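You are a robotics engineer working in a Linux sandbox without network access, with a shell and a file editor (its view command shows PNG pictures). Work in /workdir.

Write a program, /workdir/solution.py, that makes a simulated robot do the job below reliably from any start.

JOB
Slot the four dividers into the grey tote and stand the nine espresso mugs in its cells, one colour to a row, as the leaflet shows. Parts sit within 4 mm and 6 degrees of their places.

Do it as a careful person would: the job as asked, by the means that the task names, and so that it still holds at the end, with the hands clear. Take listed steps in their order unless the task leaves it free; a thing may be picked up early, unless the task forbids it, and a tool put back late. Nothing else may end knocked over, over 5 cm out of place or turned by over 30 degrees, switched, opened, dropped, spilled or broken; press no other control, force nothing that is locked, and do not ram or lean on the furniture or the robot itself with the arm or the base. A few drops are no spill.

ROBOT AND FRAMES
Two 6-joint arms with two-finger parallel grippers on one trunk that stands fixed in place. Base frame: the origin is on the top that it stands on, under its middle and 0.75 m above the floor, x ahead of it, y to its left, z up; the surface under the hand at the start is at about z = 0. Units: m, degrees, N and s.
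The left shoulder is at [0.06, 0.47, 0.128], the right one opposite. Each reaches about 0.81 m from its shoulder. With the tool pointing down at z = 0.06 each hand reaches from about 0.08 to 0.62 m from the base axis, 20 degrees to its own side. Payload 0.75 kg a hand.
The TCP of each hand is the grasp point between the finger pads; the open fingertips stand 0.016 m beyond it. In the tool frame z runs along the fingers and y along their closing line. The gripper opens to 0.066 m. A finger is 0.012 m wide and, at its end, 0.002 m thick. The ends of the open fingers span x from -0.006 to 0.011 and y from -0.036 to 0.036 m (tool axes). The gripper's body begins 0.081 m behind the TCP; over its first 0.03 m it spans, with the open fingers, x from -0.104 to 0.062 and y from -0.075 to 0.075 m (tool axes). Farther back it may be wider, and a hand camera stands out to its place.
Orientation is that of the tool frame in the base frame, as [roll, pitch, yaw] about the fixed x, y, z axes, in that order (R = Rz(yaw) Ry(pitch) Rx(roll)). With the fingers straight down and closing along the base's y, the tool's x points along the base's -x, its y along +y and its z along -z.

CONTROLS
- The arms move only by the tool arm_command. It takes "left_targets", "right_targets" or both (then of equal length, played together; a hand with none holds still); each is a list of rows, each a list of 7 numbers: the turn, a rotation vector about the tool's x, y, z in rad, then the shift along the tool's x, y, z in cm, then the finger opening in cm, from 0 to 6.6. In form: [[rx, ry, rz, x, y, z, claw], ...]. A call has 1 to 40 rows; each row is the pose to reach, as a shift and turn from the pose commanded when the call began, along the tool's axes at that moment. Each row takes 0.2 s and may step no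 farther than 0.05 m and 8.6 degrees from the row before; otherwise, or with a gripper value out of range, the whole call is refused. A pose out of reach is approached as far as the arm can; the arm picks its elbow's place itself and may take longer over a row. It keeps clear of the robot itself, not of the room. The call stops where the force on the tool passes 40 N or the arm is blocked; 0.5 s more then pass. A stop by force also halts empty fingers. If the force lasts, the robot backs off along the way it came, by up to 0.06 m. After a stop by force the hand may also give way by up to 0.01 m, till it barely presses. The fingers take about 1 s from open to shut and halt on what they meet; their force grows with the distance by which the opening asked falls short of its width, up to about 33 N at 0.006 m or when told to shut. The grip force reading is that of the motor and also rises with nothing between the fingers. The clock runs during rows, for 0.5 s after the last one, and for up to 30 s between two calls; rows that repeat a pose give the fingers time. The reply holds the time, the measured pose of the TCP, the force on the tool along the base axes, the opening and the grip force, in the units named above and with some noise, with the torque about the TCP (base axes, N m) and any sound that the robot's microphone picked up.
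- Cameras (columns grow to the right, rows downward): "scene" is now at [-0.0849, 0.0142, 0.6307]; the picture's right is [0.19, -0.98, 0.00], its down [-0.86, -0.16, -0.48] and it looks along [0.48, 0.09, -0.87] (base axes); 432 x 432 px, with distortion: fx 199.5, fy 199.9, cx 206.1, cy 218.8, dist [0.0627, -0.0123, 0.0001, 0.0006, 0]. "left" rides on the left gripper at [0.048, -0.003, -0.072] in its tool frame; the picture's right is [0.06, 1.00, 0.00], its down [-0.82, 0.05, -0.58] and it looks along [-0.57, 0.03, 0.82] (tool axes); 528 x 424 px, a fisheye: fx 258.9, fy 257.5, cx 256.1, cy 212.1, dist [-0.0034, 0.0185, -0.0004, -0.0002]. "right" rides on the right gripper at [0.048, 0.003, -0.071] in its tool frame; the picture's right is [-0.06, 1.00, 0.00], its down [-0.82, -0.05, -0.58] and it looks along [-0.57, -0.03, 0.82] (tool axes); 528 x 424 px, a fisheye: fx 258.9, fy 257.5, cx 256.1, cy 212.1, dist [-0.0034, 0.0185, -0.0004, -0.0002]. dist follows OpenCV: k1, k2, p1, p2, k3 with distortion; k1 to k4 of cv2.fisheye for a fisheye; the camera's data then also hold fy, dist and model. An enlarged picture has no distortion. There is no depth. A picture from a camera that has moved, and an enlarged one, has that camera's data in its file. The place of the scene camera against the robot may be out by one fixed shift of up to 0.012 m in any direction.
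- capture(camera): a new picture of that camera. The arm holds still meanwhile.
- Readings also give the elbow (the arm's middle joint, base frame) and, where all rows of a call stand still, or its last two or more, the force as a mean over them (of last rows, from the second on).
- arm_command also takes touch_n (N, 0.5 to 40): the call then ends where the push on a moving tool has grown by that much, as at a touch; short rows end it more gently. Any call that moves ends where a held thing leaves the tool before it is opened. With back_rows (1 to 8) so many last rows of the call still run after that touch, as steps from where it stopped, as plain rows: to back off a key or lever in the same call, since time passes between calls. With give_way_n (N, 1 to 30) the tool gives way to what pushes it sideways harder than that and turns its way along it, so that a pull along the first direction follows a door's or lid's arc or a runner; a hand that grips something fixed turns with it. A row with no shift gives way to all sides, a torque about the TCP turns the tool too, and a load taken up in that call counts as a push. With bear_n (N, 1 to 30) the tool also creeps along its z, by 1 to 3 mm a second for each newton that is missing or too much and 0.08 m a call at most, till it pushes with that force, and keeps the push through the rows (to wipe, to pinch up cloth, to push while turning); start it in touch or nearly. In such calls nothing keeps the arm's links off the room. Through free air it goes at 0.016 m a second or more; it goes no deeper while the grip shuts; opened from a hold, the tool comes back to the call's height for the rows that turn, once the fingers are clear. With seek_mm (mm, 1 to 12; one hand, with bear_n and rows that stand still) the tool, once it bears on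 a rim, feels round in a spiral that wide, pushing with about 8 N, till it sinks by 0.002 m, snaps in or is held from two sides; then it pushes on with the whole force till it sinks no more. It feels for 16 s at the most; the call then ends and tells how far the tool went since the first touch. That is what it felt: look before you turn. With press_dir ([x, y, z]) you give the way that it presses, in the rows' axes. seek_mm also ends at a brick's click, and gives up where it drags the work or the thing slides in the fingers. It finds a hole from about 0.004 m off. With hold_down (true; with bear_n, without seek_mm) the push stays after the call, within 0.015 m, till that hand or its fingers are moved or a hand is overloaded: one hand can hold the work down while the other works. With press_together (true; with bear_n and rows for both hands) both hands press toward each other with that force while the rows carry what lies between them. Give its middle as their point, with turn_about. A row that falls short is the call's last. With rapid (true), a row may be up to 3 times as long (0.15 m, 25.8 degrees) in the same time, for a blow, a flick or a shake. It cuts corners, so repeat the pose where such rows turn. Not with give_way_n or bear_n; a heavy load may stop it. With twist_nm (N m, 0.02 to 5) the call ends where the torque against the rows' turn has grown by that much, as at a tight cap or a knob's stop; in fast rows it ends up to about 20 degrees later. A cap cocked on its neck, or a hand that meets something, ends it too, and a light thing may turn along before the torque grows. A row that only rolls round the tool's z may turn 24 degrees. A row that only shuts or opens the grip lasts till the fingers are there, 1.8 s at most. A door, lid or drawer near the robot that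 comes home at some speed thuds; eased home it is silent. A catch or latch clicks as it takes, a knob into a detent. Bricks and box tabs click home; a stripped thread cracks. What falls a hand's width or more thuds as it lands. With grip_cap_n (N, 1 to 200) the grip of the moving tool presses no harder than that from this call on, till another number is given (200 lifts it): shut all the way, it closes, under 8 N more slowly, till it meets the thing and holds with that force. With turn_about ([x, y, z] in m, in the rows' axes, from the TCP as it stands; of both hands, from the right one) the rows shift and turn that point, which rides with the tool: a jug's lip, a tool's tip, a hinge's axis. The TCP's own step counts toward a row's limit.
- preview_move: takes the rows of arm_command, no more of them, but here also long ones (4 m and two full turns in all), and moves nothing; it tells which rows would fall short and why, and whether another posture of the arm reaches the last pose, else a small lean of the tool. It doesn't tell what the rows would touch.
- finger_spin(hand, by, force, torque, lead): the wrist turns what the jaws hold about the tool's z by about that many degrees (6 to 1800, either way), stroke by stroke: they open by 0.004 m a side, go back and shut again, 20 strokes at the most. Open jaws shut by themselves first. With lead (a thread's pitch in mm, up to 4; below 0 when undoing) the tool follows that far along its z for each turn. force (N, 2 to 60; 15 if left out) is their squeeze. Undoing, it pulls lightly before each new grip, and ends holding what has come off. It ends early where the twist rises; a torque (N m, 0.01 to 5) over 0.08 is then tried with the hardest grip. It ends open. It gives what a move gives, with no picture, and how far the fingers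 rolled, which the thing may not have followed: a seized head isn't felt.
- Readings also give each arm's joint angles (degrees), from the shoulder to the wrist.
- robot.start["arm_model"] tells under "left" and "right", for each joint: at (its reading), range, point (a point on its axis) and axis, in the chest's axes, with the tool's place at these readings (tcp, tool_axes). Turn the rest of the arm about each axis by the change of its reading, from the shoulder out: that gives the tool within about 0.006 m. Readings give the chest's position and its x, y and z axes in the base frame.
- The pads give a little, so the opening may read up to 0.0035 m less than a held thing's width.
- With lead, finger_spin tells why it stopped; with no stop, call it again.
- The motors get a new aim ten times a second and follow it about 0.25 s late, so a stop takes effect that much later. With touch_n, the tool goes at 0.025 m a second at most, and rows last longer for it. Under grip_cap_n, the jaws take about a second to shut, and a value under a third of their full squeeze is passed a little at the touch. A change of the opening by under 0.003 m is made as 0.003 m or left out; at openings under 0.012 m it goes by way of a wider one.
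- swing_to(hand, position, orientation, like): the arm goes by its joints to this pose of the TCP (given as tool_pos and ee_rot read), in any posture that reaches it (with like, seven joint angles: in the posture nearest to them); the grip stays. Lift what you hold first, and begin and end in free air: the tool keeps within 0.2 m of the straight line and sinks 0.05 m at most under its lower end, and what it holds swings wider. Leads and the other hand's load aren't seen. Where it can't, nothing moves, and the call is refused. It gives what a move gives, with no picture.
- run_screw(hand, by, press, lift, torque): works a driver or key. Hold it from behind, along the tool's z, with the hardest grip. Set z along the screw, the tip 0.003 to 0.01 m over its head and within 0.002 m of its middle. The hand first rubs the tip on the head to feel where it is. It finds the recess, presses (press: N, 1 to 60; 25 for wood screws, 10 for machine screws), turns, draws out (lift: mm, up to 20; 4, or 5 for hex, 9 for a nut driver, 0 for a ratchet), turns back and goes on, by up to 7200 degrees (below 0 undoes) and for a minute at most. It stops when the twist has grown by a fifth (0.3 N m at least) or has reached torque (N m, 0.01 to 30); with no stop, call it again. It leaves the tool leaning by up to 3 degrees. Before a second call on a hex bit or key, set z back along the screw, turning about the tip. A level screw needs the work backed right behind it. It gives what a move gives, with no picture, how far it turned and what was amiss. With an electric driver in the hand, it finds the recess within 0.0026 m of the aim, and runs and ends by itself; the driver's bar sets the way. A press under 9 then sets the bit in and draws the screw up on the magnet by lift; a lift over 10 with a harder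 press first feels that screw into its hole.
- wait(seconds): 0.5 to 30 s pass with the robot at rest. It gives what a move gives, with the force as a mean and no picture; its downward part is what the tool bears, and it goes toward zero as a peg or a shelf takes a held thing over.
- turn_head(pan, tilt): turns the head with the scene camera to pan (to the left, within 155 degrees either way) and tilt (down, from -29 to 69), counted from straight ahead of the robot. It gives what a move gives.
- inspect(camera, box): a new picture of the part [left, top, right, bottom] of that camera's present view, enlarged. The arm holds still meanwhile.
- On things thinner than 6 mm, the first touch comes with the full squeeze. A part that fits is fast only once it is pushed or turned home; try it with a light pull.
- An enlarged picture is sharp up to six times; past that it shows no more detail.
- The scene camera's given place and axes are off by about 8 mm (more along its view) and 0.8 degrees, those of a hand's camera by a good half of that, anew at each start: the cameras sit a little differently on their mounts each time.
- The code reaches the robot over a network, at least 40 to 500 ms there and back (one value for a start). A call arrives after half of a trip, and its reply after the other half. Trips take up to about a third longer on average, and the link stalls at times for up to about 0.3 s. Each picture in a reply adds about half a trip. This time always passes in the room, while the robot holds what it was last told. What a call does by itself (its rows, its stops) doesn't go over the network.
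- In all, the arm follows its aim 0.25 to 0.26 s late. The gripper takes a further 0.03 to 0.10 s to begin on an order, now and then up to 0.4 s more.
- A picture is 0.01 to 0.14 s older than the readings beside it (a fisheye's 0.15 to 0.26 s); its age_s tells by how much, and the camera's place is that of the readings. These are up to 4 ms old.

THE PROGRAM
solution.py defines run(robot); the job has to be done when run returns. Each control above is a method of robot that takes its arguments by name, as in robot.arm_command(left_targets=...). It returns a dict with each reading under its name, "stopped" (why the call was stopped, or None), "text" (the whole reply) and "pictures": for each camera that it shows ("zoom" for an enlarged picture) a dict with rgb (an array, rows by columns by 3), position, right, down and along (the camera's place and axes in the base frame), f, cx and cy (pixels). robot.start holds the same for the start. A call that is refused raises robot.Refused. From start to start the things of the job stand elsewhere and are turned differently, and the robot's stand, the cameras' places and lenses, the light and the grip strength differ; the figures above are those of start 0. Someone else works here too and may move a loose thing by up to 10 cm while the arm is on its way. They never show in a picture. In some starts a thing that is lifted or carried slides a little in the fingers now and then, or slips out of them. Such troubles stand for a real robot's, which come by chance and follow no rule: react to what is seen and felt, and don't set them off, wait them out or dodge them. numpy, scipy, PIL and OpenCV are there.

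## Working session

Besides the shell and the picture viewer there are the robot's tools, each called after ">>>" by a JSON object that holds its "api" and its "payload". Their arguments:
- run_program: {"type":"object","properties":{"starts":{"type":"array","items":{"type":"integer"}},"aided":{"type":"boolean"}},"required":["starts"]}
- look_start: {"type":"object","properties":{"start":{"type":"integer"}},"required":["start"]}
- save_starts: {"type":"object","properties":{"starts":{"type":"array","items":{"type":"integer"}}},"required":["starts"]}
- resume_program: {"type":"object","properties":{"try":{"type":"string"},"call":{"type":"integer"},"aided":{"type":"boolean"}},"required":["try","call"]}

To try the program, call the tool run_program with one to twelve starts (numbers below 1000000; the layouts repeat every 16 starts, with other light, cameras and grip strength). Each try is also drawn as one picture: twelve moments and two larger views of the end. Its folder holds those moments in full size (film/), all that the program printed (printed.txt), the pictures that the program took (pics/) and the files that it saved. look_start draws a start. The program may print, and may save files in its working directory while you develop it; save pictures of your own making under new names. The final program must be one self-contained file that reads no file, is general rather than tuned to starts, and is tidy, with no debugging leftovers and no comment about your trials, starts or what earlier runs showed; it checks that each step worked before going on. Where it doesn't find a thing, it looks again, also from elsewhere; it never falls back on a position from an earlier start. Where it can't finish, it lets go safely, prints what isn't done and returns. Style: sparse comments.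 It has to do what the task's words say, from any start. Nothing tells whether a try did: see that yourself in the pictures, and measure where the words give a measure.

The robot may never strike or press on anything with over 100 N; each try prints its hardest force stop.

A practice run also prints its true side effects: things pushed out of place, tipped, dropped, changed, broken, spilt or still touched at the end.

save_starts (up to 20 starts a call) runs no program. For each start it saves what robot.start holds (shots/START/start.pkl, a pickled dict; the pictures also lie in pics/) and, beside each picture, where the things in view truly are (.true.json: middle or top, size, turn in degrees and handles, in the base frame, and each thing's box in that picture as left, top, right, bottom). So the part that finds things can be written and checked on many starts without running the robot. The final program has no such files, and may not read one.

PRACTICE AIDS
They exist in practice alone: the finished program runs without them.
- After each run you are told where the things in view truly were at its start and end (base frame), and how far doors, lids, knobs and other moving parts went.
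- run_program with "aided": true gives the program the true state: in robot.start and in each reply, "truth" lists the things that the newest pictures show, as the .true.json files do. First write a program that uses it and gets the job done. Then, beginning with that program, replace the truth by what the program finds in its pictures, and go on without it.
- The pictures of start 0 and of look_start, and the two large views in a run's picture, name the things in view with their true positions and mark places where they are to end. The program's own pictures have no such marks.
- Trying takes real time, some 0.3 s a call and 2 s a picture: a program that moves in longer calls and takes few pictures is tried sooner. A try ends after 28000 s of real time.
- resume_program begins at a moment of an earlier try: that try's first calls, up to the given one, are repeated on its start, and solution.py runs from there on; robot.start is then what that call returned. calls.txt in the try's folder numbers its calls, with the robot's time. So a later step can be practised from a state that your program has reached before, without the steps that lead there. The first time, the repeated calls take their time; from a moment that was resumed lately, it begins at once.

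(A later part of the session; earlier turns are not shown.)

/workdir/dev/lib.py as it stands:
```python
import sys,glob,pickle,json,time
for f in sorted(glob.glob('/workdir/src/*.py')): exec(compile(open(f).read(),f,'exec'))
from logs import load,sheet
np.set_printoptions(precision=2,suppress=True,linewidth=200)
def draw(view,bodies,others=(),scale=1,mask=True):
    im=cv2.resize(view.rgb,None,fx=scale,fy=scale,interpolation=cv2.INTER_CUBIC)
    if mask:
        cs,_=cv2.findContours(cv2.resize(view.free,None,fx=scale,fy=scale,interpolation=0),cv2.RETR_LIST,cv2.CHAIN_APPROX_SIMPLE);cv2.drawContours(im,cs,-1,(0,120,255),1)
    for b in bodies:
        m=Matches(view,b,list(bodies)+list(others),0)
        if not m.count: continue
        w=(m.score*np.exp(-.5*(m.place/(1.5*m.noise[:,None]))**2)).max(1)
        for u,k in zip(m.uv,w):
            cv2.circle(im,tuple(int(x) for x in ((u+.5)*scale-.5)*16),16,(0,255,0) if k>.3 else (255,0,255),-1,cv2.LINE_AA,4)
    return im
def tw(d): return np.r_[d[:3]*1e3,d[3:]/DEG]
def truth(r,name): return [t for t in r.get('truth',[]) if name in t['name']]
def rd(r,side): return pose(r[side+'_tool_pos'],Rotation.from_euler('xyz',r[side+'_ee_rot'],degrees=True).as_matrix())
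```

>>> {"api": "run_program", "payload": {"starts": [32,33,34,35,36,37,38,39,44,45,46,47], "aided": true}}

```text
start 32: the program ran to its end; ended at 1363 s after 892 calls; force stops 0; side effects: none; picture: runs/017_start32/film.png
truly, at the start (base frame, m): grey tote middle [0.346, -0.048, 0.028], turned -85.0 degrees; long divider middle [0.37, -0.241, 0.028], turned 0.0 degrees; short divider middle [0.37, -0.205, 0.028], turned 0.0 degrees; long divider middle [0.37, -0.313, 0.028], turned 0.0 degrees; short divider middle [0.37, -0.277, 0.028], turned 0.0 degrees; blue espresso mug middle [0.372, 0.253, 0.03], turned -52.0 degrees; blue espresso mug middle [0.076, 0.335, 0.03], turned -158.0 degrees; blue espresso mug middle [0.613, 0.379, 0.03], turned 33.0 degrees; yellow espresso mug middle [0.239, 0.289, 0.03], turned -169.0 degrees; yellow espresso mug middle [0.465, 0.3, 0.03], turned -53.0 degrees; yellow espresso mug middle [0.374, 0.165, 0.03], turned -37.0 degrees; red espresso mug middle [0.465, 0.164, 0.03], turned -42.0 degrees; red espresso mug middle [0.368, 0.361, 0.03], turned -33.0 degrees; red espresso mug middle [0.158, 0.111, 0.03], turned -6.0 degrees; red ink valve middle [0.477, -0.445, 0.046], turned to 0.0 degrees (shut 0.0, open 90.0); pink hose plug middle [0.406, -0.503, 0.006], turned 179.0 degrees
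truly, at the end (base frame, m): grey tote middle [0.346, -0.048, 0.028], turned -85.0 degrees; long divider middle [0.383, -0.045, 0.029], turned -85.0 degrees; short divider middle [0.342, -0.009, 0.029], turned 5.0 degrees; long divider middle [0.309, -0.051, 0.029], turned -85.0 degrees; short divider middle [0.349, -0.088, 0.029], turned 5.0 degrees; blue espresso mug middle [0.428, -0.124, 0.036], turned -45.0 degrees; blue espresso mug middle [0.414, 0.036, 0.036], turned -46.0 degrees; blue espresso mug middle [0.421, -0.044, 0.036], turned -45.0 degrees; yellow espresso mug middle [0.34, 0.03, 0.036], turned -46.0 degrees; yellow espresso mug middle [0.355, -0.131, 0.036], turned -46.0 degrees; yellow espresso mug middle [0.347, -0.05, 0.036], turned -46.0 degrees; red espresso mug middle [0.274, -0.056, 0.036], turned -46.0 degrees; red espresso mug middle [0.266, 0.023, 0.036], turned -46.0 degrees; red espresso mug middle [0.281, -0.136, 0.036], turned -45.0 degrees; address label middle [0.278, 0.675, 0.075], turned -90.0 degrees; label feeder middle [0.321, 0.675, 0.038], turned -90.0 degrees
truly, parts that move: red ink valve turns from 0 (shut) to 90 (open) degrees: 0 at the start, 0 to 0 on the way, 0 at the end
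[274] fetch: the blue part is not where it was
done | calls 892 pics 398 t 1362 real 1445

start 33: the program ran to its end; ended at 797 s after 645 calls; force stops 0; side effects: none; picture: runs/017_start33/film.png
truly, at the start (base frame, m): grey tote middle [0.381, -0.031, 0.028], turned -91.0 degrees; long divider middle [0.37, -0.241, 0.028], turned 0.0 degrees; short divider middle [0.37, -0.205, 0.028], turned 0.0 degrees; long divider middle [0.37, -0.313, 0.028], turned 0.0 degrees; short divider middle [0.37, -0.277, 0.028], turned 0.0 degrees; blue espresso mug middle [0.365, 0.254, 0.03], turned -82.0 degrees; blue espresso mug middle [0.17, -0.063, 0.03], turned -74.0 degrees; blue espresso mug middle [0.467, 0.307, 0.03], turned -103.0 degrees; yellow espresso mug middle [0.457, 0.462, 0.03], turned -179.0 degrees; yellow espresso mug middle [0.11, 0.167, 0.03], turned -115.0 degrees; yellow espresso mug middle [0.374, 0.165, 0.03], turned -37.0 degrees; red espresso mug middle [0.465, 0.165, 0.03], turned -42.0 degrees; red espresso mug middle [0.053, 0.279, 0.03], turned 160.0 degrees; red espresso mug middle [0.234, 0.366, 0.03], turned 73.0 degrees; tote leaflet middle [0.629, -0.01, 0.133], turned -89.0 degrees; red ink valve middle [0.477, -0.445, 0.046], turned to 0.0 degrees (shut 0.0, open 90.0)
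truly, at the end (base frame, m): grey tote middle [0.382, -0.03, 0.028], turned -91.0 degrees; long divider middle [0.42, -0.03, 0.029], turned -91.0 degrees; short divider middle [0.384, 0.01, 0.029], turned -1.0 degrees; long divider middle [0.346, -0.029, 0.029], turned -91.0 degrees; short divider middle [0.382, -0.07, 0.029], turned -1.0 degrees; blue espresso mug middle [0.46, -0.035, 0.036], turned -53.0 degrees; blue espresso mug middle [0.458, -0.113, 0.036], turned -52.0 degrees; blue espresso mug middle [0.46, 0.046, 0.036], turned -52.0 degrees; yellow espresso mug middle [0.387, 0.047, 0.036], turned -52.0 degrees; yellow espresso mug middle [0.385, -0.032, 0.036], turned -52.0 degrees; yellow espresso mug middle [0.384, -0.113, 0.036], turned -53.0 degrees; red espresso mug middle [0.31, -0.113, 0.036], turned -51.0 degrees; red espresso mug middle [0.313, 0.049, 0.036], turned -53.0 degrees; red espresso mug middle [0.311, -0.03, 0.036], turned -52.0 degrees; address label middle [0.278, 0.675, 0.075], turned -90.0 degrees; label feeder middle [0.321, 0.675, 0.038], turned -90.0 degrees
truly, parts that move: red ink valve turns from 0 (shut) to 90 (open) degrees: 0 at the start, 0 to 0 on the way, 0 at the end
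done | calls 645 pics 285 t 797 real 942

start 34: the program ran to its end; ended at 908 s after 675 calls; force stops 0; side effects: none; picture: runs/017_start34/film.png
truly, at the start (base frame, m): grey tote middle [0.384, -0.084, 0.028], turned -94.0 degrees; long divider middle [0.37, -0.291, 0.028], turned 0.0 degrees; short divider middle [0.37, -0.255, 0.028], turned 0.0 degrees; long divider middle [0.37, -0.363, 0.028], turned 0.0 degrees; short divider middle [0.37, -0.327, 0.028], turned 0.0 degrees; blue espresso mug middle [0.162, -0.033, 0.03], turned 163.0 degrees; blue espresso mug middle [0.138, 0.074, 0.03], turned -130.0 degrees; blue espresso mug middle [0.576, 0.337, 0.03], turned -69.0 degrees; yellow espresso mug middle [0.402, 0.399, 0.03], turned -106.0 degrees; yellow espresso mug middle [0.535, 0.203, 0.03], turned -11.0 degrees; yellow espresso mug middle [0.357, 0.123, 0.03], turned -64.0 degrees; red espresso mug middle [0.458, 0.106, 0.03], turned -178.0 degrees; red espresso mug middle [0.389, 0.238, 0.03], turned -121.0 degrees; red espresso mug middle [0.255, 0.26, 0.03], turned 83.0 degrees; tote leaflet middle [0.634, -0.07, 0.133], turned -90.0 degrees; red ink valve middle [0.477, -0.495, 0.046], turned to 0.0 degrees (shut 0.0, open 90.0)
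truly, at the end (base frame, m): grey tote middle [0.385, -0.083, 0.028], turned -94.0 degrees; long divider middle [0.422, -0.085, 0.029], turned -94.0 degrees; short divider middle [0.387, -0.043, 0.029], turned -4.0 degrees; long divider middle [0.348, -0.081, 0.029], turned -94.0 degrees; short divider middle [0.383, -0.123, 0.029], turned -4.0 degrees; blue espresso mug middle [0.456, -0.171, 0.036], turned -55.0 degrees; blue espresso mug middle [0.46, -0.089, 0.036], turned -55.0 degrees; blue espresso mug middle [0.466, -0.013, 0.036], turned -54.0 degrees; yellow espresso mug middle [0.391, -0.006, 0.036], turned -55.0 degrees; yellow espresso mug middle [0.388, -0.087, 0.036], turned -54.0 degrees; yellow espresso mug middle [0.381, -0.166, 0.036], turned -54.0 degrees; red espresso mug middle [0.317, -0.001, 0.036], turned -55.0 degrees; red espresso mug middle [0.308, -0.161, 0.036], turned -54.0 degrees; red espresso mug middle [0.312, -0.081, 0.036], turned -55.0 degrees; address label middle [0.278, 0.625, 0.075], turned -90.0 degrees; label feeder middle [0.321, 0.625, 0.038], turned -90.0 degrees
truly, parts that move: red ink valve turns from 0 (shut) to 90 (open) degrees: 0 at the start, 0 to 0 on the way, 0 at the end
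done | calls 675 pics 294 t 908 real 1018

start 35: the program ran to its end; ended at 1045 s after 850 calls; force stops 0; side effects: none; picture: runs/017_start35/film.png
truly, at the start (base frame, m): grey tote middle [0.373, -0.033, 0.028], turned -95.0 degrees; long divider middle [0.37, -0.241, 0.028], turned 0.0 degrees; short divider middle [0.37, -0.205, 0.028], turned 0.0 degrees; long divider middle [0.37, -0.313, 0.028], turned 0.0 degrees; short divider middle [0.37, -0.277, 0.028], turned 0.0 degrees; blue espresso mug middle [0.402, 0.302, 0.03], turned -36.0 degrees; blue espresso mug middle [0.246, 0.16, 0.03], turned -42.0 degrees; blue espresso mug middle [0.376, 0.483, 0.03], turned 179.0 degrees; yellow espresso mug middle [0.468, 0.411, 0.03], turned -172.0 degrees; yellow espresso mug middle [0.581, 0.272, 0.03], turned 81.0 degrees; yellow espresso mug middle [0.373, 0.159, 0.03], turned -31.0 degrees; red espresso mug middle [0.466, 0.187, 0.03], turned -39.0 degrees; red espresso mug middle [0.286, 0.396, 0.03], turned 24.0 degrees; red espresso mug middle [0.249, 0.29, 0.03], turned -64.0 degrees; tote leaflet middle [0.634, -0.02, 0.133], turned -90.0 degrees; red ink valve middle [0.477, -0.445, 0.046], turned to 0.0 degrees (shut 0.0, open 90.0)
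truly, at the end (base frame, m): grey tote middle [0.373, -0.034, 0.028], turned -95.0 degrees; long divider middle [0.411, -0.037, 0.029], turned -95.0 degrees; short divider middle [0.377, 0.006, 0.029], turned -5.0 degrees; long divider middle [0.337, -0.031, 0.029], turned -95.0 degrees; short divider middle [0.371, -0.073, 0.029], turned -5.0 degrees; blue espresso mug middle [0.45, -0.044, 0.036], turned -57.0 degrees; blue espresso mug middle [0.442, -0.122, 0.036], turned -55.0 degrees; blue espresso mug middle [0.456, 0.036, 0.036], turned -55.0 degrees; yellow espresso mug middle [0.376, -0.037, 0.036], turned -55.0 degrees; yellow espresso mug middle [0.382, 0.042, 0.036], turned -55.0 degrees; yellow espresso mug middle [0.369, -0.117, 0.036], turned -56.0 degrees; red espresso mug middle [0.295, -0.109, 0.036], turned -56.0 degrees; red espresso mug middle [0.302, -0.03, 0.036], turned -55.0 degrees; red espresso mug middle [0.307, 0.048, 0.036], turned -55.0 degrees; address label middle [0.278, 0.675, 0.075], turned -90.0 degrees; label feeder middle [0.321, 0.675, 0.038], turned -90.0 degrees
truly, parts that move: red ink valve turns from 0 (shut) to 90 (open) degrees: 0 at the start, 0 to 0 on the way, 0 at the end
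[326] fetch: the blue part is not where it was
done | calls 850 pics 393 t 1045 real 1234

start 36: the program ran to its end; ended at 1033 s after 792 calls; force stops 0; side effects: none; picture: runs/017_start36/film.png
truly, at the start (base frame, m): grey tote middle [0.352, -0.074, 0.028], turned -88.0 degrees; long divider middle [0.32, -0.291, 0.028], turned 0.0 degrees; short divider middle [0.32, -0.255, 0.028], turned 0.0 degrees; long divider middle [0.32, -0.363, 0.028], turned 0.0 degrees; short divider middle [0.32, -0.327, 0.028], turned 0.0 degrees; blue espresso mug middle [0.353, 0.313, 0.03], turned 31.0 degrees; blue espresso mug middle [0.137, -0.087, 0.03], turned -96.0 degrees; blue espresso mug middle [0.537, 0.324, 0.03], turned 42.0 degrees; yellow espresso mug middle [0.055, 0.119, 0.03], turned -122.0 degrees; yellow espresso mug middle [0.454, 0.207, 0.03], turned -44.0 degrees; yellow espresso mug middle [0.318, 0.117, 0.03], turned -30.0 degrees; red espresso mug middle [0.421, 0.114, 0.03], turned -38.0 degrees; red espresso mug middle [0.114, 0.254, 0.03], turned -109.0 degrees; red espresso mug middle [0.235, 0.29, 0.03], turned 166.0 degrees; tote leaflet middle [0.584, -0.07, 0.133], turned -90.0 degrees; red ink valve middle [0.427, -0.495, 0.046], turned to 0.0 degrees (shut 0.0, open 90.0)
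truly, at the end (base frame, m): grey tote middle [0.354, -0.074, 0.028], turned -88.0 degrees; long divider middle [0.391, -0.072, 0.029], turned -88.0 degrees; short divider middle [0.353, -0.034, 0.029], turned 2.0 degrees; long divider middle [0.317, -0.075, 0.029], turned -88.0 degrees; short divider middle [0.356, -0.113, 0.029], turned 2.0 degrees; blue espresso mug middle [0.427, 0.005, 0.036], turned -49.0 degrees; blue espresso mug middle [0.433, -0.154, 0.036], turned -49.0 degrees; blue espresso mug middle [0.43, -0.073, 0.036], turned -49.0 degrees; yellow espresso mug middle [0.357, -0.077, 0.036], turned -49.0 degrees; yellow espresso mug middle [0.353, 0.003, 0.036], turned -49.0 degrees; yellow espresso mug middle [0.36, -0.156, 0.036], turned -49.0 degrees; red espresso mug middle [0.283, -0.079, 0.036], turned -49.0 degrees; red espresso mug middle [0.286, -0.159, 0.036], turned -49.0 degrees; red espresso mug middle [0.279, 0.0, 0.036], turned -49.0 degrees; address label middle [0.228, 0.625, 0.075], turned -90.0 degrees; label feeder middle [0.271, 0.625, 0.038], turned -90.0 degrees
truly, parts that move: red ink valve turns from 0 (shut) to 90 (open) degrees: 0 at the start, 0 to 0 on the way, 0 at the end
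done | calls 792 pics 352 t 1033 real 1182

start 37: the program ran to its end; ended at 1372 s after 971 calls; force stops 0; side effects: none; picture: runs/017_start37/film.png
truly, at the start (base frame, m): grey tote middle [0.379, -0.038, 0.028], turned 11.0 degrees; long divider middle [0.37, -0.241, 0.028], turned 0.0 degrees; short divider middle [0.37, -0.205, 0.028], turned 0.0 degrees; long divider middle [0.37, -0.313, 0.028], turned 0.0 degrees; short divider middle [0.37, -0.277, 0.028], turned 0.0 degrees; blue espresso mug middle [0.13, 0.269, 0.03], turned 138.0 degrees; blue espresso mug middle [0.1, 0.084, 0.03], turned 137.0 degrees; blue espresso mug middle [0.551, 0.436, 0.03], turned -43.0 degrees; yellow espresso mug middle [0.253, 0.453, 0.03], turned 106.0 degrees; yellow espresso mug middle [0.549, 0.286, 0.03], turned 13.0 degrees; yellow espresso mug middle [0.322, 0.174, 0.03], turned -44.0 degrees; red espresso mug middle [0.436, 0.209, 0.03], turned -29.0 degrees; red espresso mug middle [0.432, 0.337, 0.03], turned 16.0 degrees; red espresso mug middle [0.28, 0.337, 0.03], turned 95.0 degrees; tote leaflet middle [0.634, -0.02, 0.133], turned -90.0 degrees; red ink valve middle [0.477, -0.445, 0.046], turned to 0.0 degrees (shut 0.0, open 90.0)
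truly, at the end (base frame, m): grey tote middle [0.379, -0.037, 0.028], turned 11.0 degrees; long divider middle [0.372, -0.001, 0.029], turned 11.0 degrees; short divider middle [0.34, -0.044, 0.029], turned 101.0 degrees; long divider middle [0.386, -0.073, 0.029], turned 11.0 degrees; short divider middle [0.419, -0.03, 0.029], turned 101.0 degrees; blue espresso mug middle [0.369, 0.037, 0.036], turned 51.0 degrees; blue espresso mug middle [0.447, 0.055, 0.036], turned 50.0 degrees; blue espresso mug middle [0.291, 0.022, 0.036], turned 50.0 degrees; yellow espresso mug middle [0.382, -0.034, 0.036], turned 50.0 degrees; yellow espresso mug middle [0.461, -0.02, 0.036], turned 50.0 degrees; yellow espresso mug middle [0.305, -0.05, 0.036], turned 50.0 degrees; red espresso mug middle [0.318, -0.123, 0.036], turned 50.0 degrees; red espresso mug middle [0.475, -0.092, 0.036], turned 51.0 degrees; red espresso mug middle [0.396, -0.107, 0.036], turned 51.0 degrees; address label middle [0.278, 0.675, 0.075], turned -90.0 degrees; label feeder middle [0.321, 0.675, 0.038], turned -90.0 degrees
truly, parts that move: red ink valve turns from 0 (shut) to 90 (open) degrees: 0 at the start, 0 to 0 on the way, 0 at the end
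done | calls 971 pics 422 t 1372 real 1483

start 38: the program ran to its end; ended at 1218 s after 733 calls; force stops 0; side effects: none; picture: runs/017_start38/film.png
truly, at the start (base frame, m): grey tote middle [0.326, 0.028, 0.028], turned -88.0 degrees; long divider middle [0.32, -0.191, 0.028], turned 0.0 degrees; short divider middle [0.32, -0.155, 0.028], turned 0.0 degrees; long divider middle [0.32, -0.263, 0.028], turned 0.0 degrees; short divider middle [0.32, -0.227, 0.028], turned 0.0 degrees; blue espresso mug middle [0.322, 0.303, 0.03], turned -52.0 degrees; blue espresso mug middle [0.1, 0.277, 0.03], turned 112.0 degrees; blue espresso mug middle [0.514, 0.316, 0.03], turned 78.0 degrees; yellow espresso mug middle [0.187, 0.388, 0.03], turned -150.0 degrees; yellow espresso mug middle [0.215, 0.499, 0.03], turned 40.0 degrees; yellow espresso mug middle [0.324, 0.215, 0.03], turned -37.0 degrees; red espresso mug middle [0.415, 0.214, 0.03], turned -42.0 degrees; red espresso mug middle [0.423, 0.339, 0.03], turned 3.0 degrees; red espresso mug middle [0.075, 0.101, 0.03], turned 144.0 degrees; red ink valve middle [0.427, -0.395, 0.046], turned to 0.0 degrees (shut 0.0, open 90.0); pink hose plug middle [0.356, -0.453, 0.006], turned 179.0 degrees
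truly, at the end (base frame, m): grey tote middle [0.327, 0.028, 0.028], turned -87.0 degrees; long divider middle [0.364, 0.03, 0.029], turned -87.0 degrees; short divider middle [0.326, 0.068, 0.029], turned 3.0 degrees; long divider middle [0.29, 0.027, 0.029], turned -87.0 degrees; short divider middle [0.33, -0.011, 0.029], turned 3.0 degrees; blue espresso mug middle [0.408, -0.05, 0.036], turned -48.0 degrees; blue espresso mug middle [0.405, 0.03, 0.036], turned -48.0 degrees; blue espresso mug middle [0.4, 0.11, 0.036], turned -47.0 degrees; yellow espresso mug middle [0.33, 0.027, 0.036], turned -47.0 degrees; yellow espresso mug middle [0.326, 0.106, 0.036], turned -48.0 degrees; yellow espresso mug middle [0.334, -0.053, 0.036], turned -48.0 degrees; red espresso mug middle [0.261, -0.057, 0.036], turned -48.0 degrees; red espresso mug middle [0.253, 0.102, 0.036], turned -48.0 degrees; red espresso mug middle [0.256, 0.023, 0.036], turned -47.0 degrees; address label middle [0.228, 0.725, 0.075], turned -90.0 degrees; blue hose plug middle [0.276, -0.453, 0.006], turned 179.0 degrees
truly, parts that move: red ink valve turns from 0 (shut) to 90 (open) degrees: 0 at the start, 0 to 0 on the way, 0 at the end
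done | calls 733 pics 342 t 1218 real 1307

start 39: the program ran to its end; ended at 1242 s after 909 calls; force stops 0; side effects: none; picture: runs/017_start39/film.png
truly, at the start (base frame, m): grey tote middle [0.383, -0.038, 0.028], turned -99.0 degrees; long divider middle [0.37, -0.241, 0.028], turned 0.0 degrees; short divider middle [0.37, -0.205, 0.028], turned 0.0 degrees; long divider middle [0.37, -0.313, 0.028], turned 0.0 degrees; short divider middle [0.37, -0.277, 0.028], turned 0.0 degrees; blue espresso mug middle [0.363, 0.174, 0.03], turned -58.0 degrees; blue espresso mug middle [0.195, 0.352, 0.03], turned 177.0 degrees; blue espresso mug middle [0.631, 0.321, 0.03], turned 113.0 degrees; yellow espresso mug middle [0.273, 0.439, 0.03], turned 84.0 degrees; yellow espresso mug middle [0.417, 0.294, 0.03], turned 88.0 degrees; yellow espresso mug middle [0.13, 0.075, 0.03], turned 85.0 degrees; red espresso mug middle [0.468, 0.178, 0.03], turned -8.0 degrees; red espresso mug middle [0.403, 0.469, 0.03], turned 44.0 degrees; red espresso mug middle [0.245, 0.24, 0.03], turned 179.0 degrees; tote leaflet middle [0.628, -0.012, 0.133], turned -90.0 degrees; red ink valve middle [0.477, -0.445, 0.046], turned to 0.0 degrees (shut 0.0, open 90.0)
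truly, at the end (base frame, m): grey tote middle [0.385, -0.036, 0.028], turned -99.0 degrees; long divider middle [0.421, -0.041, 0.029], turned -98.0 degrees; short divider middle [0.391, 0.003, 0.029], turned -8.0 degrees; long divider middle [0.348, -0.03, 0.029], turned -98.0 degrees; short divider middle [0.379, -0.076, 0.029], turned -9.0 degrees; blue espresso mug middle [0.447, -0.128, 0.036], turned -59.0 degrees; blue espresso mug middle [0.461, -0.05, 0.036], turned -58.0 degrees; blue espresso mug middle [0.471, 0.03, 0.036], turned -59.0 degrees; yellow espresso mug middle [0.4, 0.041, 0.036], turned -59.0 degrees; yellow espresso mug middle [0.388, -0.039, 0.036], turned -59.0 degrees; yellow espresso mug middle [0.375, -0.118, 0.036], turned -59.0 degrees; red espresso mug middle [0.325, 0.051, 0.036], turned -59.0 degrees; red espresso mug middle [0.313, -0.028, 0.036], turned -59.0 degrees; red espresso mug middle [0.302, -0.107, 0.036], turned -59.0 degrees; address label middle [0.278, 0.675, 0.075], turned -90.0 degrees; label feeder middle [0.321, 0.675, 0.038], turned -90.0 degrees
truly, parts that move: red ink valve turns from 0 (shut) to 90 (open) degrees: 0 at the start, 0 to 0 on the way, 0 at the end
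[662] follow: left arm: stopped in row 4 (left hand): the held thing left the tool; 
[804] follow: left arm: stopped in row 5 (left hand): the held thing left the tool; 
done | calls 909 pics 412 t 1242 real 1361

start 44: the program ran to its end; ended at 2192 s after 1562 calls; force stops 0; side effects: none; picture: runs/017_start44/film.png
truly, at the start (base frame, m): grey tote middle [0.359, -0.032, 0.028], turned -10.0 degrees; long divider middle [0.37, -0.241, 0.028], turned 0.0 degrees; short divider middle [0.37, -0.205, 0.028], turned 0.0 degrees; long divider middle [0.37, -0.313, 0.028], turned 0.0 degrees; short divider middle [0.37, -0.277, 0.028], turned 0.0 degrees; blue espresso mug middle [0.171, 0.166, 0.03], turned -134.0 degrees; blue espresso mug middle [0.278, 0.195, 0.03], turned -49.0 degrees; blue espresso mug middle [0.54, 0.433, 0.03], turned -35.0 degrees; yellow espresso mug middle [0.408, 0.472, 0.03], turned 109.0 degrees; yellow espresso mug middle [0.595, 0.285, 0.03], turned -115.0 degrees; yellow espresso mug middle [0.374, 0.165, 0.03], turned -37.0 degrees; red espresso mug middle [0.465, 0.165, 0.03], turned -42.0 degrees; red espresso mug middle [0.444, 0.312, 0.03], turned -14.0 degrees; red espresso mug middle [0.28, 0.358, 0.03], turned -7.0 degrees; tote leaflet middle [0.625, -0.029, 0.133], turned -90.0 degrees
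truly, at the end (base frame, m): grey tote middle [0.36, -0.03, 0.028], turned -10.0 degrees; long divider middle [0.367, 0.006, 0.029], turned -10.0 degrees; short divider middle [0.322, -0.023, 0.029], turned 80.0 degrees; long divider middle [0.354, -0.067, 0.029], turned -10.0 degrees; short divider middle [0.4, -0.037, 0.029], turned 80.0 degrees; blue espresso mug middle [0.456, 0.03, 0.036], turned 31.0 degrees; blue espresso mug middle [0.378, 0.044, 0.036], turned 30.0 degrees; blue espresso mug middle [0.298, 0.057, 0.036], turned 30.0 degrees; yellow espresso mug middle [0.444, -0.042, 0.036], turned 29.0 degrees; yellow espresso mug middle [0.286, -0.014, 0.036], turned 30.0 degrees; yellow espresso mug middle [0.363, -0.029, 0.036], turned 30.0 degrees; red espresso mug middle [0.273, -0.087, 0.036], turned 30.0 degrees; red espresso mug middle [0.43, -0.115, 0.036], turned 30.0 degrees; red espresso mug middle [0.351, -0.102, 0.036], turned 30.0 degrees; address label middle [0.278, 0.675, 0.075], turned -90.0 degrees; label feeder middle [0.321, 0.675, 0.038], turned -90.0 degrees
truly, parts that move: red ink valve turns from 0 (shut) to 90 (open) degrees: 0 at the start, 0 to 0 on the way, 0 at the end
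done | calls 1562 pics 714 t 2192 real 2084

start 45: the program ran to its end; ended at 919 s after 715 calls; force stops 0; side effects: none; picture: runs/017_start45/film.png
truly, at the start (base frame, m): grey tote middle [0.368, -0.042, 0.028], turned -87.0 degrees; long divider middle [0.37, -0.241, 0.028], turned 0.0 degrees; short divider middle [0.37, -0.205, 0.028], turned 0.0 degrees; long divider middle [0.37, -0.313, 0.028], turned 0.0 degrees; short divider middle [0.37, -0.277, 0.028], turned 0.0 degrees; blue espresso mug middle [0.372, 0.253, 0.03], turned -52.0 degrees; blue espresso mug middle [0.178, 0.067, 0.03], turned -52.0 degrees; blue espresso mug middle [0.636, 0.315, 0.03], turned 141.0 degrees; yellow espresso mug middle [0.08, 0.265, 0.03], turned -158.0 degrees; yellow espresso mug middle [0.478, 0.289, 0.03], turned 19.0 degrees; yellow espresso mug middle [0.074, 0.167, 0.03], turned -97.0 degrees; red espresso mug middle [0.441, 0.15, 0.03], turned -43.0 degrees; red espresso mug middle [0.278, 0.363, 0.03], turned -41.0 degrees; red espresso mug middle [0.266, 0.206, 0.03], turned -57.0 degrees; tote leaflet middle [0.63, -0.015, 0.133], turned -89.0 degrees; red ink valve middle [0.477, -0.445, 0.046], turned to 0.0 degrees (shut 0.0, open 90.0)
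truly, at the end (base frame, m): grey tote middle [0.369, -0.042, 0.028], turned -87.0 degrees; long divider middle [0.406, -0.04, 0.029], turned -86.0 degrees; short divider middle [0.366, -0.002, 0.029], turned 3.0 degrees; long divider middle [0.332, -0.045, 0.029], turned -86.0 degrees; short divider middle [0.372, -0.082, 0.029], turned 3.0 degrees; blue espresso mug middle [0.444, -0.043, 0.036], turned -47.0 degrees; blue espresso mug middle [0.449, -0.12, 0.036], turned -48.0 degrees; blue espresso mug middle [0.44, 0.039, 0.036], turned -48.0 degrees; yellow espresso mug middle [0.371, -0.046, 0.036], turned -47.0 degrees; yellow espresso mug middle [0.375, -0.125, 0.036], turned -47.0 degrees; yellow espresso mug middle [0.366, 0.034, 0.036], turned -47.0 degrees; red espresso mug middle [0.302, -0.131, 0.036], turned -47.0 degrees; red espresso mug middle [0.292, 0.03, 0.036], turned -47.0 degrees; red espresso mug middle [0.298, -0.05, 0.036], turned -47.0 degrees; address label middle [0.278, 0.675, 0.075], turned -90.0 degrees; grey hose plug middle [0.286, -0.503, 0.006], turned 179.0 degrees
truly, parts that move: red ink valve turns from 0 (shut) to 90 (open) degrees: 0 at the start, 0 to 0 on the way, 0 at the end
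done | calls 715 pics 317 t 919 real 1082

start 46: the program ran to its end; ended at 1387 s after 1276 calls; force stops 0; side effects: none; picture: runs/017_start46/film.png
truly, at the start (base frame, m): grey tote middle [0.382, -0.027, 0.028], turned -92.0 degrees; long divider middle [0.37, -0.241, 0.028], turned 0.0 degrees; short divider middle [0.37, -0.205, 0.028], turned 0.0 degrees; long divider middle [0.37, -0.313, 0.028], turned 0.0 degrees; short divider middle [0.37, -0.277, 0.028], turned 0.0 degrees; blue espresso mug middle [0.109, 0.316, 0.03], turned -52.0 degrees; blue espresso mug middle [0.179, 0.059, 0.03], turned -174.0 degrees; blue espresso mug middle [0.458, 0.287, 0.03], turned -75.0 degrees; yellow espresso mug middle [0.287, 0.413, 0.03], turned 18.0 degrees; yellow espresso mug middle [0.637, 0.269, 0.03], turned 69.0 degrees; yellow espresso mug middle [0.372, 0.168, 0.03], turned -37.0 degrees; red espresso mug middle [0.466, 0.18, 0.03], turned -41.0 degrees; red espresso mug middle [0.346, 0.306, 0.03], turned -10.0 degrees; red espresso mug middle [0.26, 0.201, 0.03], turned 8.0 degrees; tote leaflet middle [0.634, -0.02, 0.133], turned -90.0 degrees; red ink valve middle [0.477, -0.445, 0.046], turned to 0.0 degrees (shut 0.0, open 90.0)
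truly, at the end (base frame, m): grey tote middle [0.384, -0.026, 0.028], turned -92.0 degrees; long divider middle [0.421, -0.028, 0.029], turned -92.0 degrees; short divider middle [0.385, 0.014, 0.029], turned -2.0 degrees; long divider middle [0.347, -0.025, 0.029], turned -91.0 degrees; short divider middle [0.383, -0.066, 0.029], turned -2.0 degrees; blue espresso mug middle [0.462, 0.047, 0.036], turned -52.0 degrees; blue espresso mug middle [0.458, -0.112, 0.036], turned -53.0 degrees; blue espresso mug middle [0.458, -0.03, 0.036], turned -53.0 degrees; yellow espresso mug middle [0.385, -0.029, 0.036], turned -53.0 degrees; yellow espresso mug middle [0.388, 0.05, 0.036], turned -52.0 degrees; yellow espresso mug middle [0.383, -0.111, 0.036], turned -53.0 degrees; red espresso mug middle [0.311, -0.106, 0.036], turned -52.0 degrees; red espresso mug middle [0.313, 0.052, 0.036], turned -52.0 degrees; red espresso mug middle [0.311, -0.028, 0.036], turned -52.0 degrees; address label middle [0.278, 0.675, 0.075], turned -90.0 degrees; label feeder middle [0.321, 0.675, 0.038], turned -90.0 degrees
truly, parts that move: red ink valve turns from 0 (shut) to 90 (open) degrees: 0 at the start, 0 to 0 on the way, 0 at the end
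[904] fetch: left arm: no free way
[938] fetch: left arm: no free way
done | calls 1276 pics 739 t 1386 real 1622

start 47: the program ran to its end; ended at 1112 s after 805 calls; force stops 0; side effects: none; picture: runs/017_start47/film.png
truly, at the start (base frame, m): grey tote middle [0.328, -0.101, 0.028], turned -95.0 degrees; long divider middle [0.32, -0.291, 0.028], turned 0.0 degrees; short divider middle [0.32, -0.255, 0.028], turned 0.0 degrees; long divider middle [0.32, -0.363, 0.028], turned 0.0 degrees; short divider middle [0.32, -0.327, 0.028], turned 0.0 degrees; blue espresso mug middle [0.322, 0.203, 0.03], turned -52.0 degrees; blue espresso mug middle [0.112, 0.092, 0.03], turned -148.0 degrees; blue espresso mug middle [0.525, 0.265, 0.03], turned -9.0 degrees; yellow espresso mug middle [0.009, 0.312, 0.03], turned 127.0 degrees; yellow espresso mug middle [0.417, 0.214, 0.03], turned -49.0 degrees; yellow espresso mug middle [0.281, 0.112, 0.03], turned -33.0 degrees; red espresso mug middle [0.413, 0.096, 0.03], turned -29.0 degrees; red espresso mug middle [0.363, 0.321, 0.03], turned 168.0 degrees; red espresso mug middle [0.199, 0.205, 0.03], turned -77.0 degrees; tote leaflet middle [0.579, -0.077, 0.133], turned -90.0 degrees; red ink valve middle [0.427, -0.495, 0.046], turned to 0.0 degrees (shut 0.0, open 90.0)
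truly, at the end (base frame, m): grey tote middle [0.329, -0.099, 0.028], turned -95.0 degrees; long divider middle [0.366, -0.102, 0.029], turned -95.0 degrees; short divider middle [0.333, -0.058, 0.029], turned -5.0 degrees; long divider middle [0.293, -0.095, 0.029], turned -95.0 degrees; short divider middle [0.326, -0.138, 0.029], turned -5.0 degrees; blue espresso mug middle [0.412, -0.027, 0.036], turned -57.0 degrees; blue espresso mug middle [0.398, -0.188, 0.036], turned -56.0 degrees; blue espresso mug middle [0.405, -0.107, 0.036], turned -56.0 degrees; yellow espresso mug middle [0.34, -0.022, 0.036], turned -57.0 degrees; yellow espresso mug middle [0.325, -0.181, 0.036], turned -56.0 degrees; yellow espresso mug middle [0.332, -0.101, 0.036], turned -56.0 degrees; red espresso mug middle [0.251, -0.174, 0.036], turned -56.0 degrees; red espresso mug middle [0.258, -0.095, 0.036], turned -56.0 degrees; red espresso mug middle [0.265, -0.014, 0.036], turned -56.0 degrees; address label middle [0.228, 0.625, 0.075], turned -90.0 degrees; label feeder middle [0.271, 0.625, 0.038], turned -90.0 degrees
truly, parts that move: red ink valve turns from 0 (shut) to 90 (open) degrees: 0 at the start, 0 to 0 on the way, 0 at the end
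done | calls 805 pics 354 t 1112 real 1219
```

```bash
cd /workdir/dev && cat judge.py && python3 judge.py $(cd ../runs; ls -d 017_*)
```

```text
# judge.py RUN...  (aided runs: last logged truth)   |   judge.py - "tote x y yaw; l x y yaw; ..." (mm)
from lib import *
def judge(things):
    tote=[t for t in things if t[0]=='t'][0];T=flat(tote[1],tote[2],0,tote[3]*DEG)
    if not -135<tote[3]<45: T=T@HALF_TURN
    worst=[0,0];n=0;used=set()
    for k,x,y,yaw in things:
        if k=='t': continue
        kind,seats=[s for s in STEPS if s[0][0]==k][0];p=apply(inv(T),[x,y,0])[:2];best=None
        for i,s in enumerate(seats):
            c=apply(s,[0 if kind in LENGTH else .0085,0,0])[:2]
            e=(norm(c-p)*1e3,abs(wrap(yaw*DEG-yaw_of(T@s),np.pi if kind in LENGTH else 2*np.pi))/DEG,i)
            best=min(best or e,e)
        used.add((k,best[2]));worst=np.maximum(worst,best[:2]);n+=1
        if best[0]>2.8 or best[1]>3.5: print('   ',kind,x,y,'%.1f mm %.1f deg'%best[:2])
    return f'{n} parts in {len(used)} places, worst {worst[0]:.1f} mm {worst[1]:.1f} deg'
if sys.argv[1]=='-':
    for a in sys.argv[2:]:
        print(judge([(s.split()[0],float(s.split()[1])/1e3,float(s.split()[2])/1e3,float(s.split()[3])) for s in a.split(';')]))
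else:
    for run in sys.argv[1:]:
        L=load(run,rgb=False)
        for n,kw,r in L[::-1]:
            t=[x for x in r.get('truth',[]) if x['name']=='grey tote' or 'divider' in x['name'] or 'mug' in x['name']]
            if len(t)==14: break
        print(run,judge([('t' if 'tote' in x['name'] else x['name'][0],*x['centre'][:2],x['yaw']) for x in t]))
017_start32 13 parts in 13 places, worst 1.9 mm 0.5 deg
017_start33 13 parts in 13 places, worst 2.0 mm 1.5 deg
017_start34 13 parts in 13 places, worst 2.3 mm 0.5 deg
017_start35 13 parts in 13 places, worst 1.8 mm 1.5 deg
017_start36 13 parts in 13 places, worst 1.2 mm 0.5 deg
017_start37 13 parts in 13 places, worst 2.7 mm 0.5 deg
017_start38 13 parts in 13 places, worst 1.9 mm 0.5 deg
017_start39 13 parts in 13 places, worst 2.2 mm 1.5 deg
017_start44 13 parts in 13 places, worst 2.1 mm 1.5 deg
017_start45 13 parts in 13 places, worst 2.6 mm 1.0 deg
017_start46 13 parts in 13 places, worst 2.7 mm 1.0 deg
017_start47 13 parts in 13 places, worst 2.0 mm 1.5 deg
```

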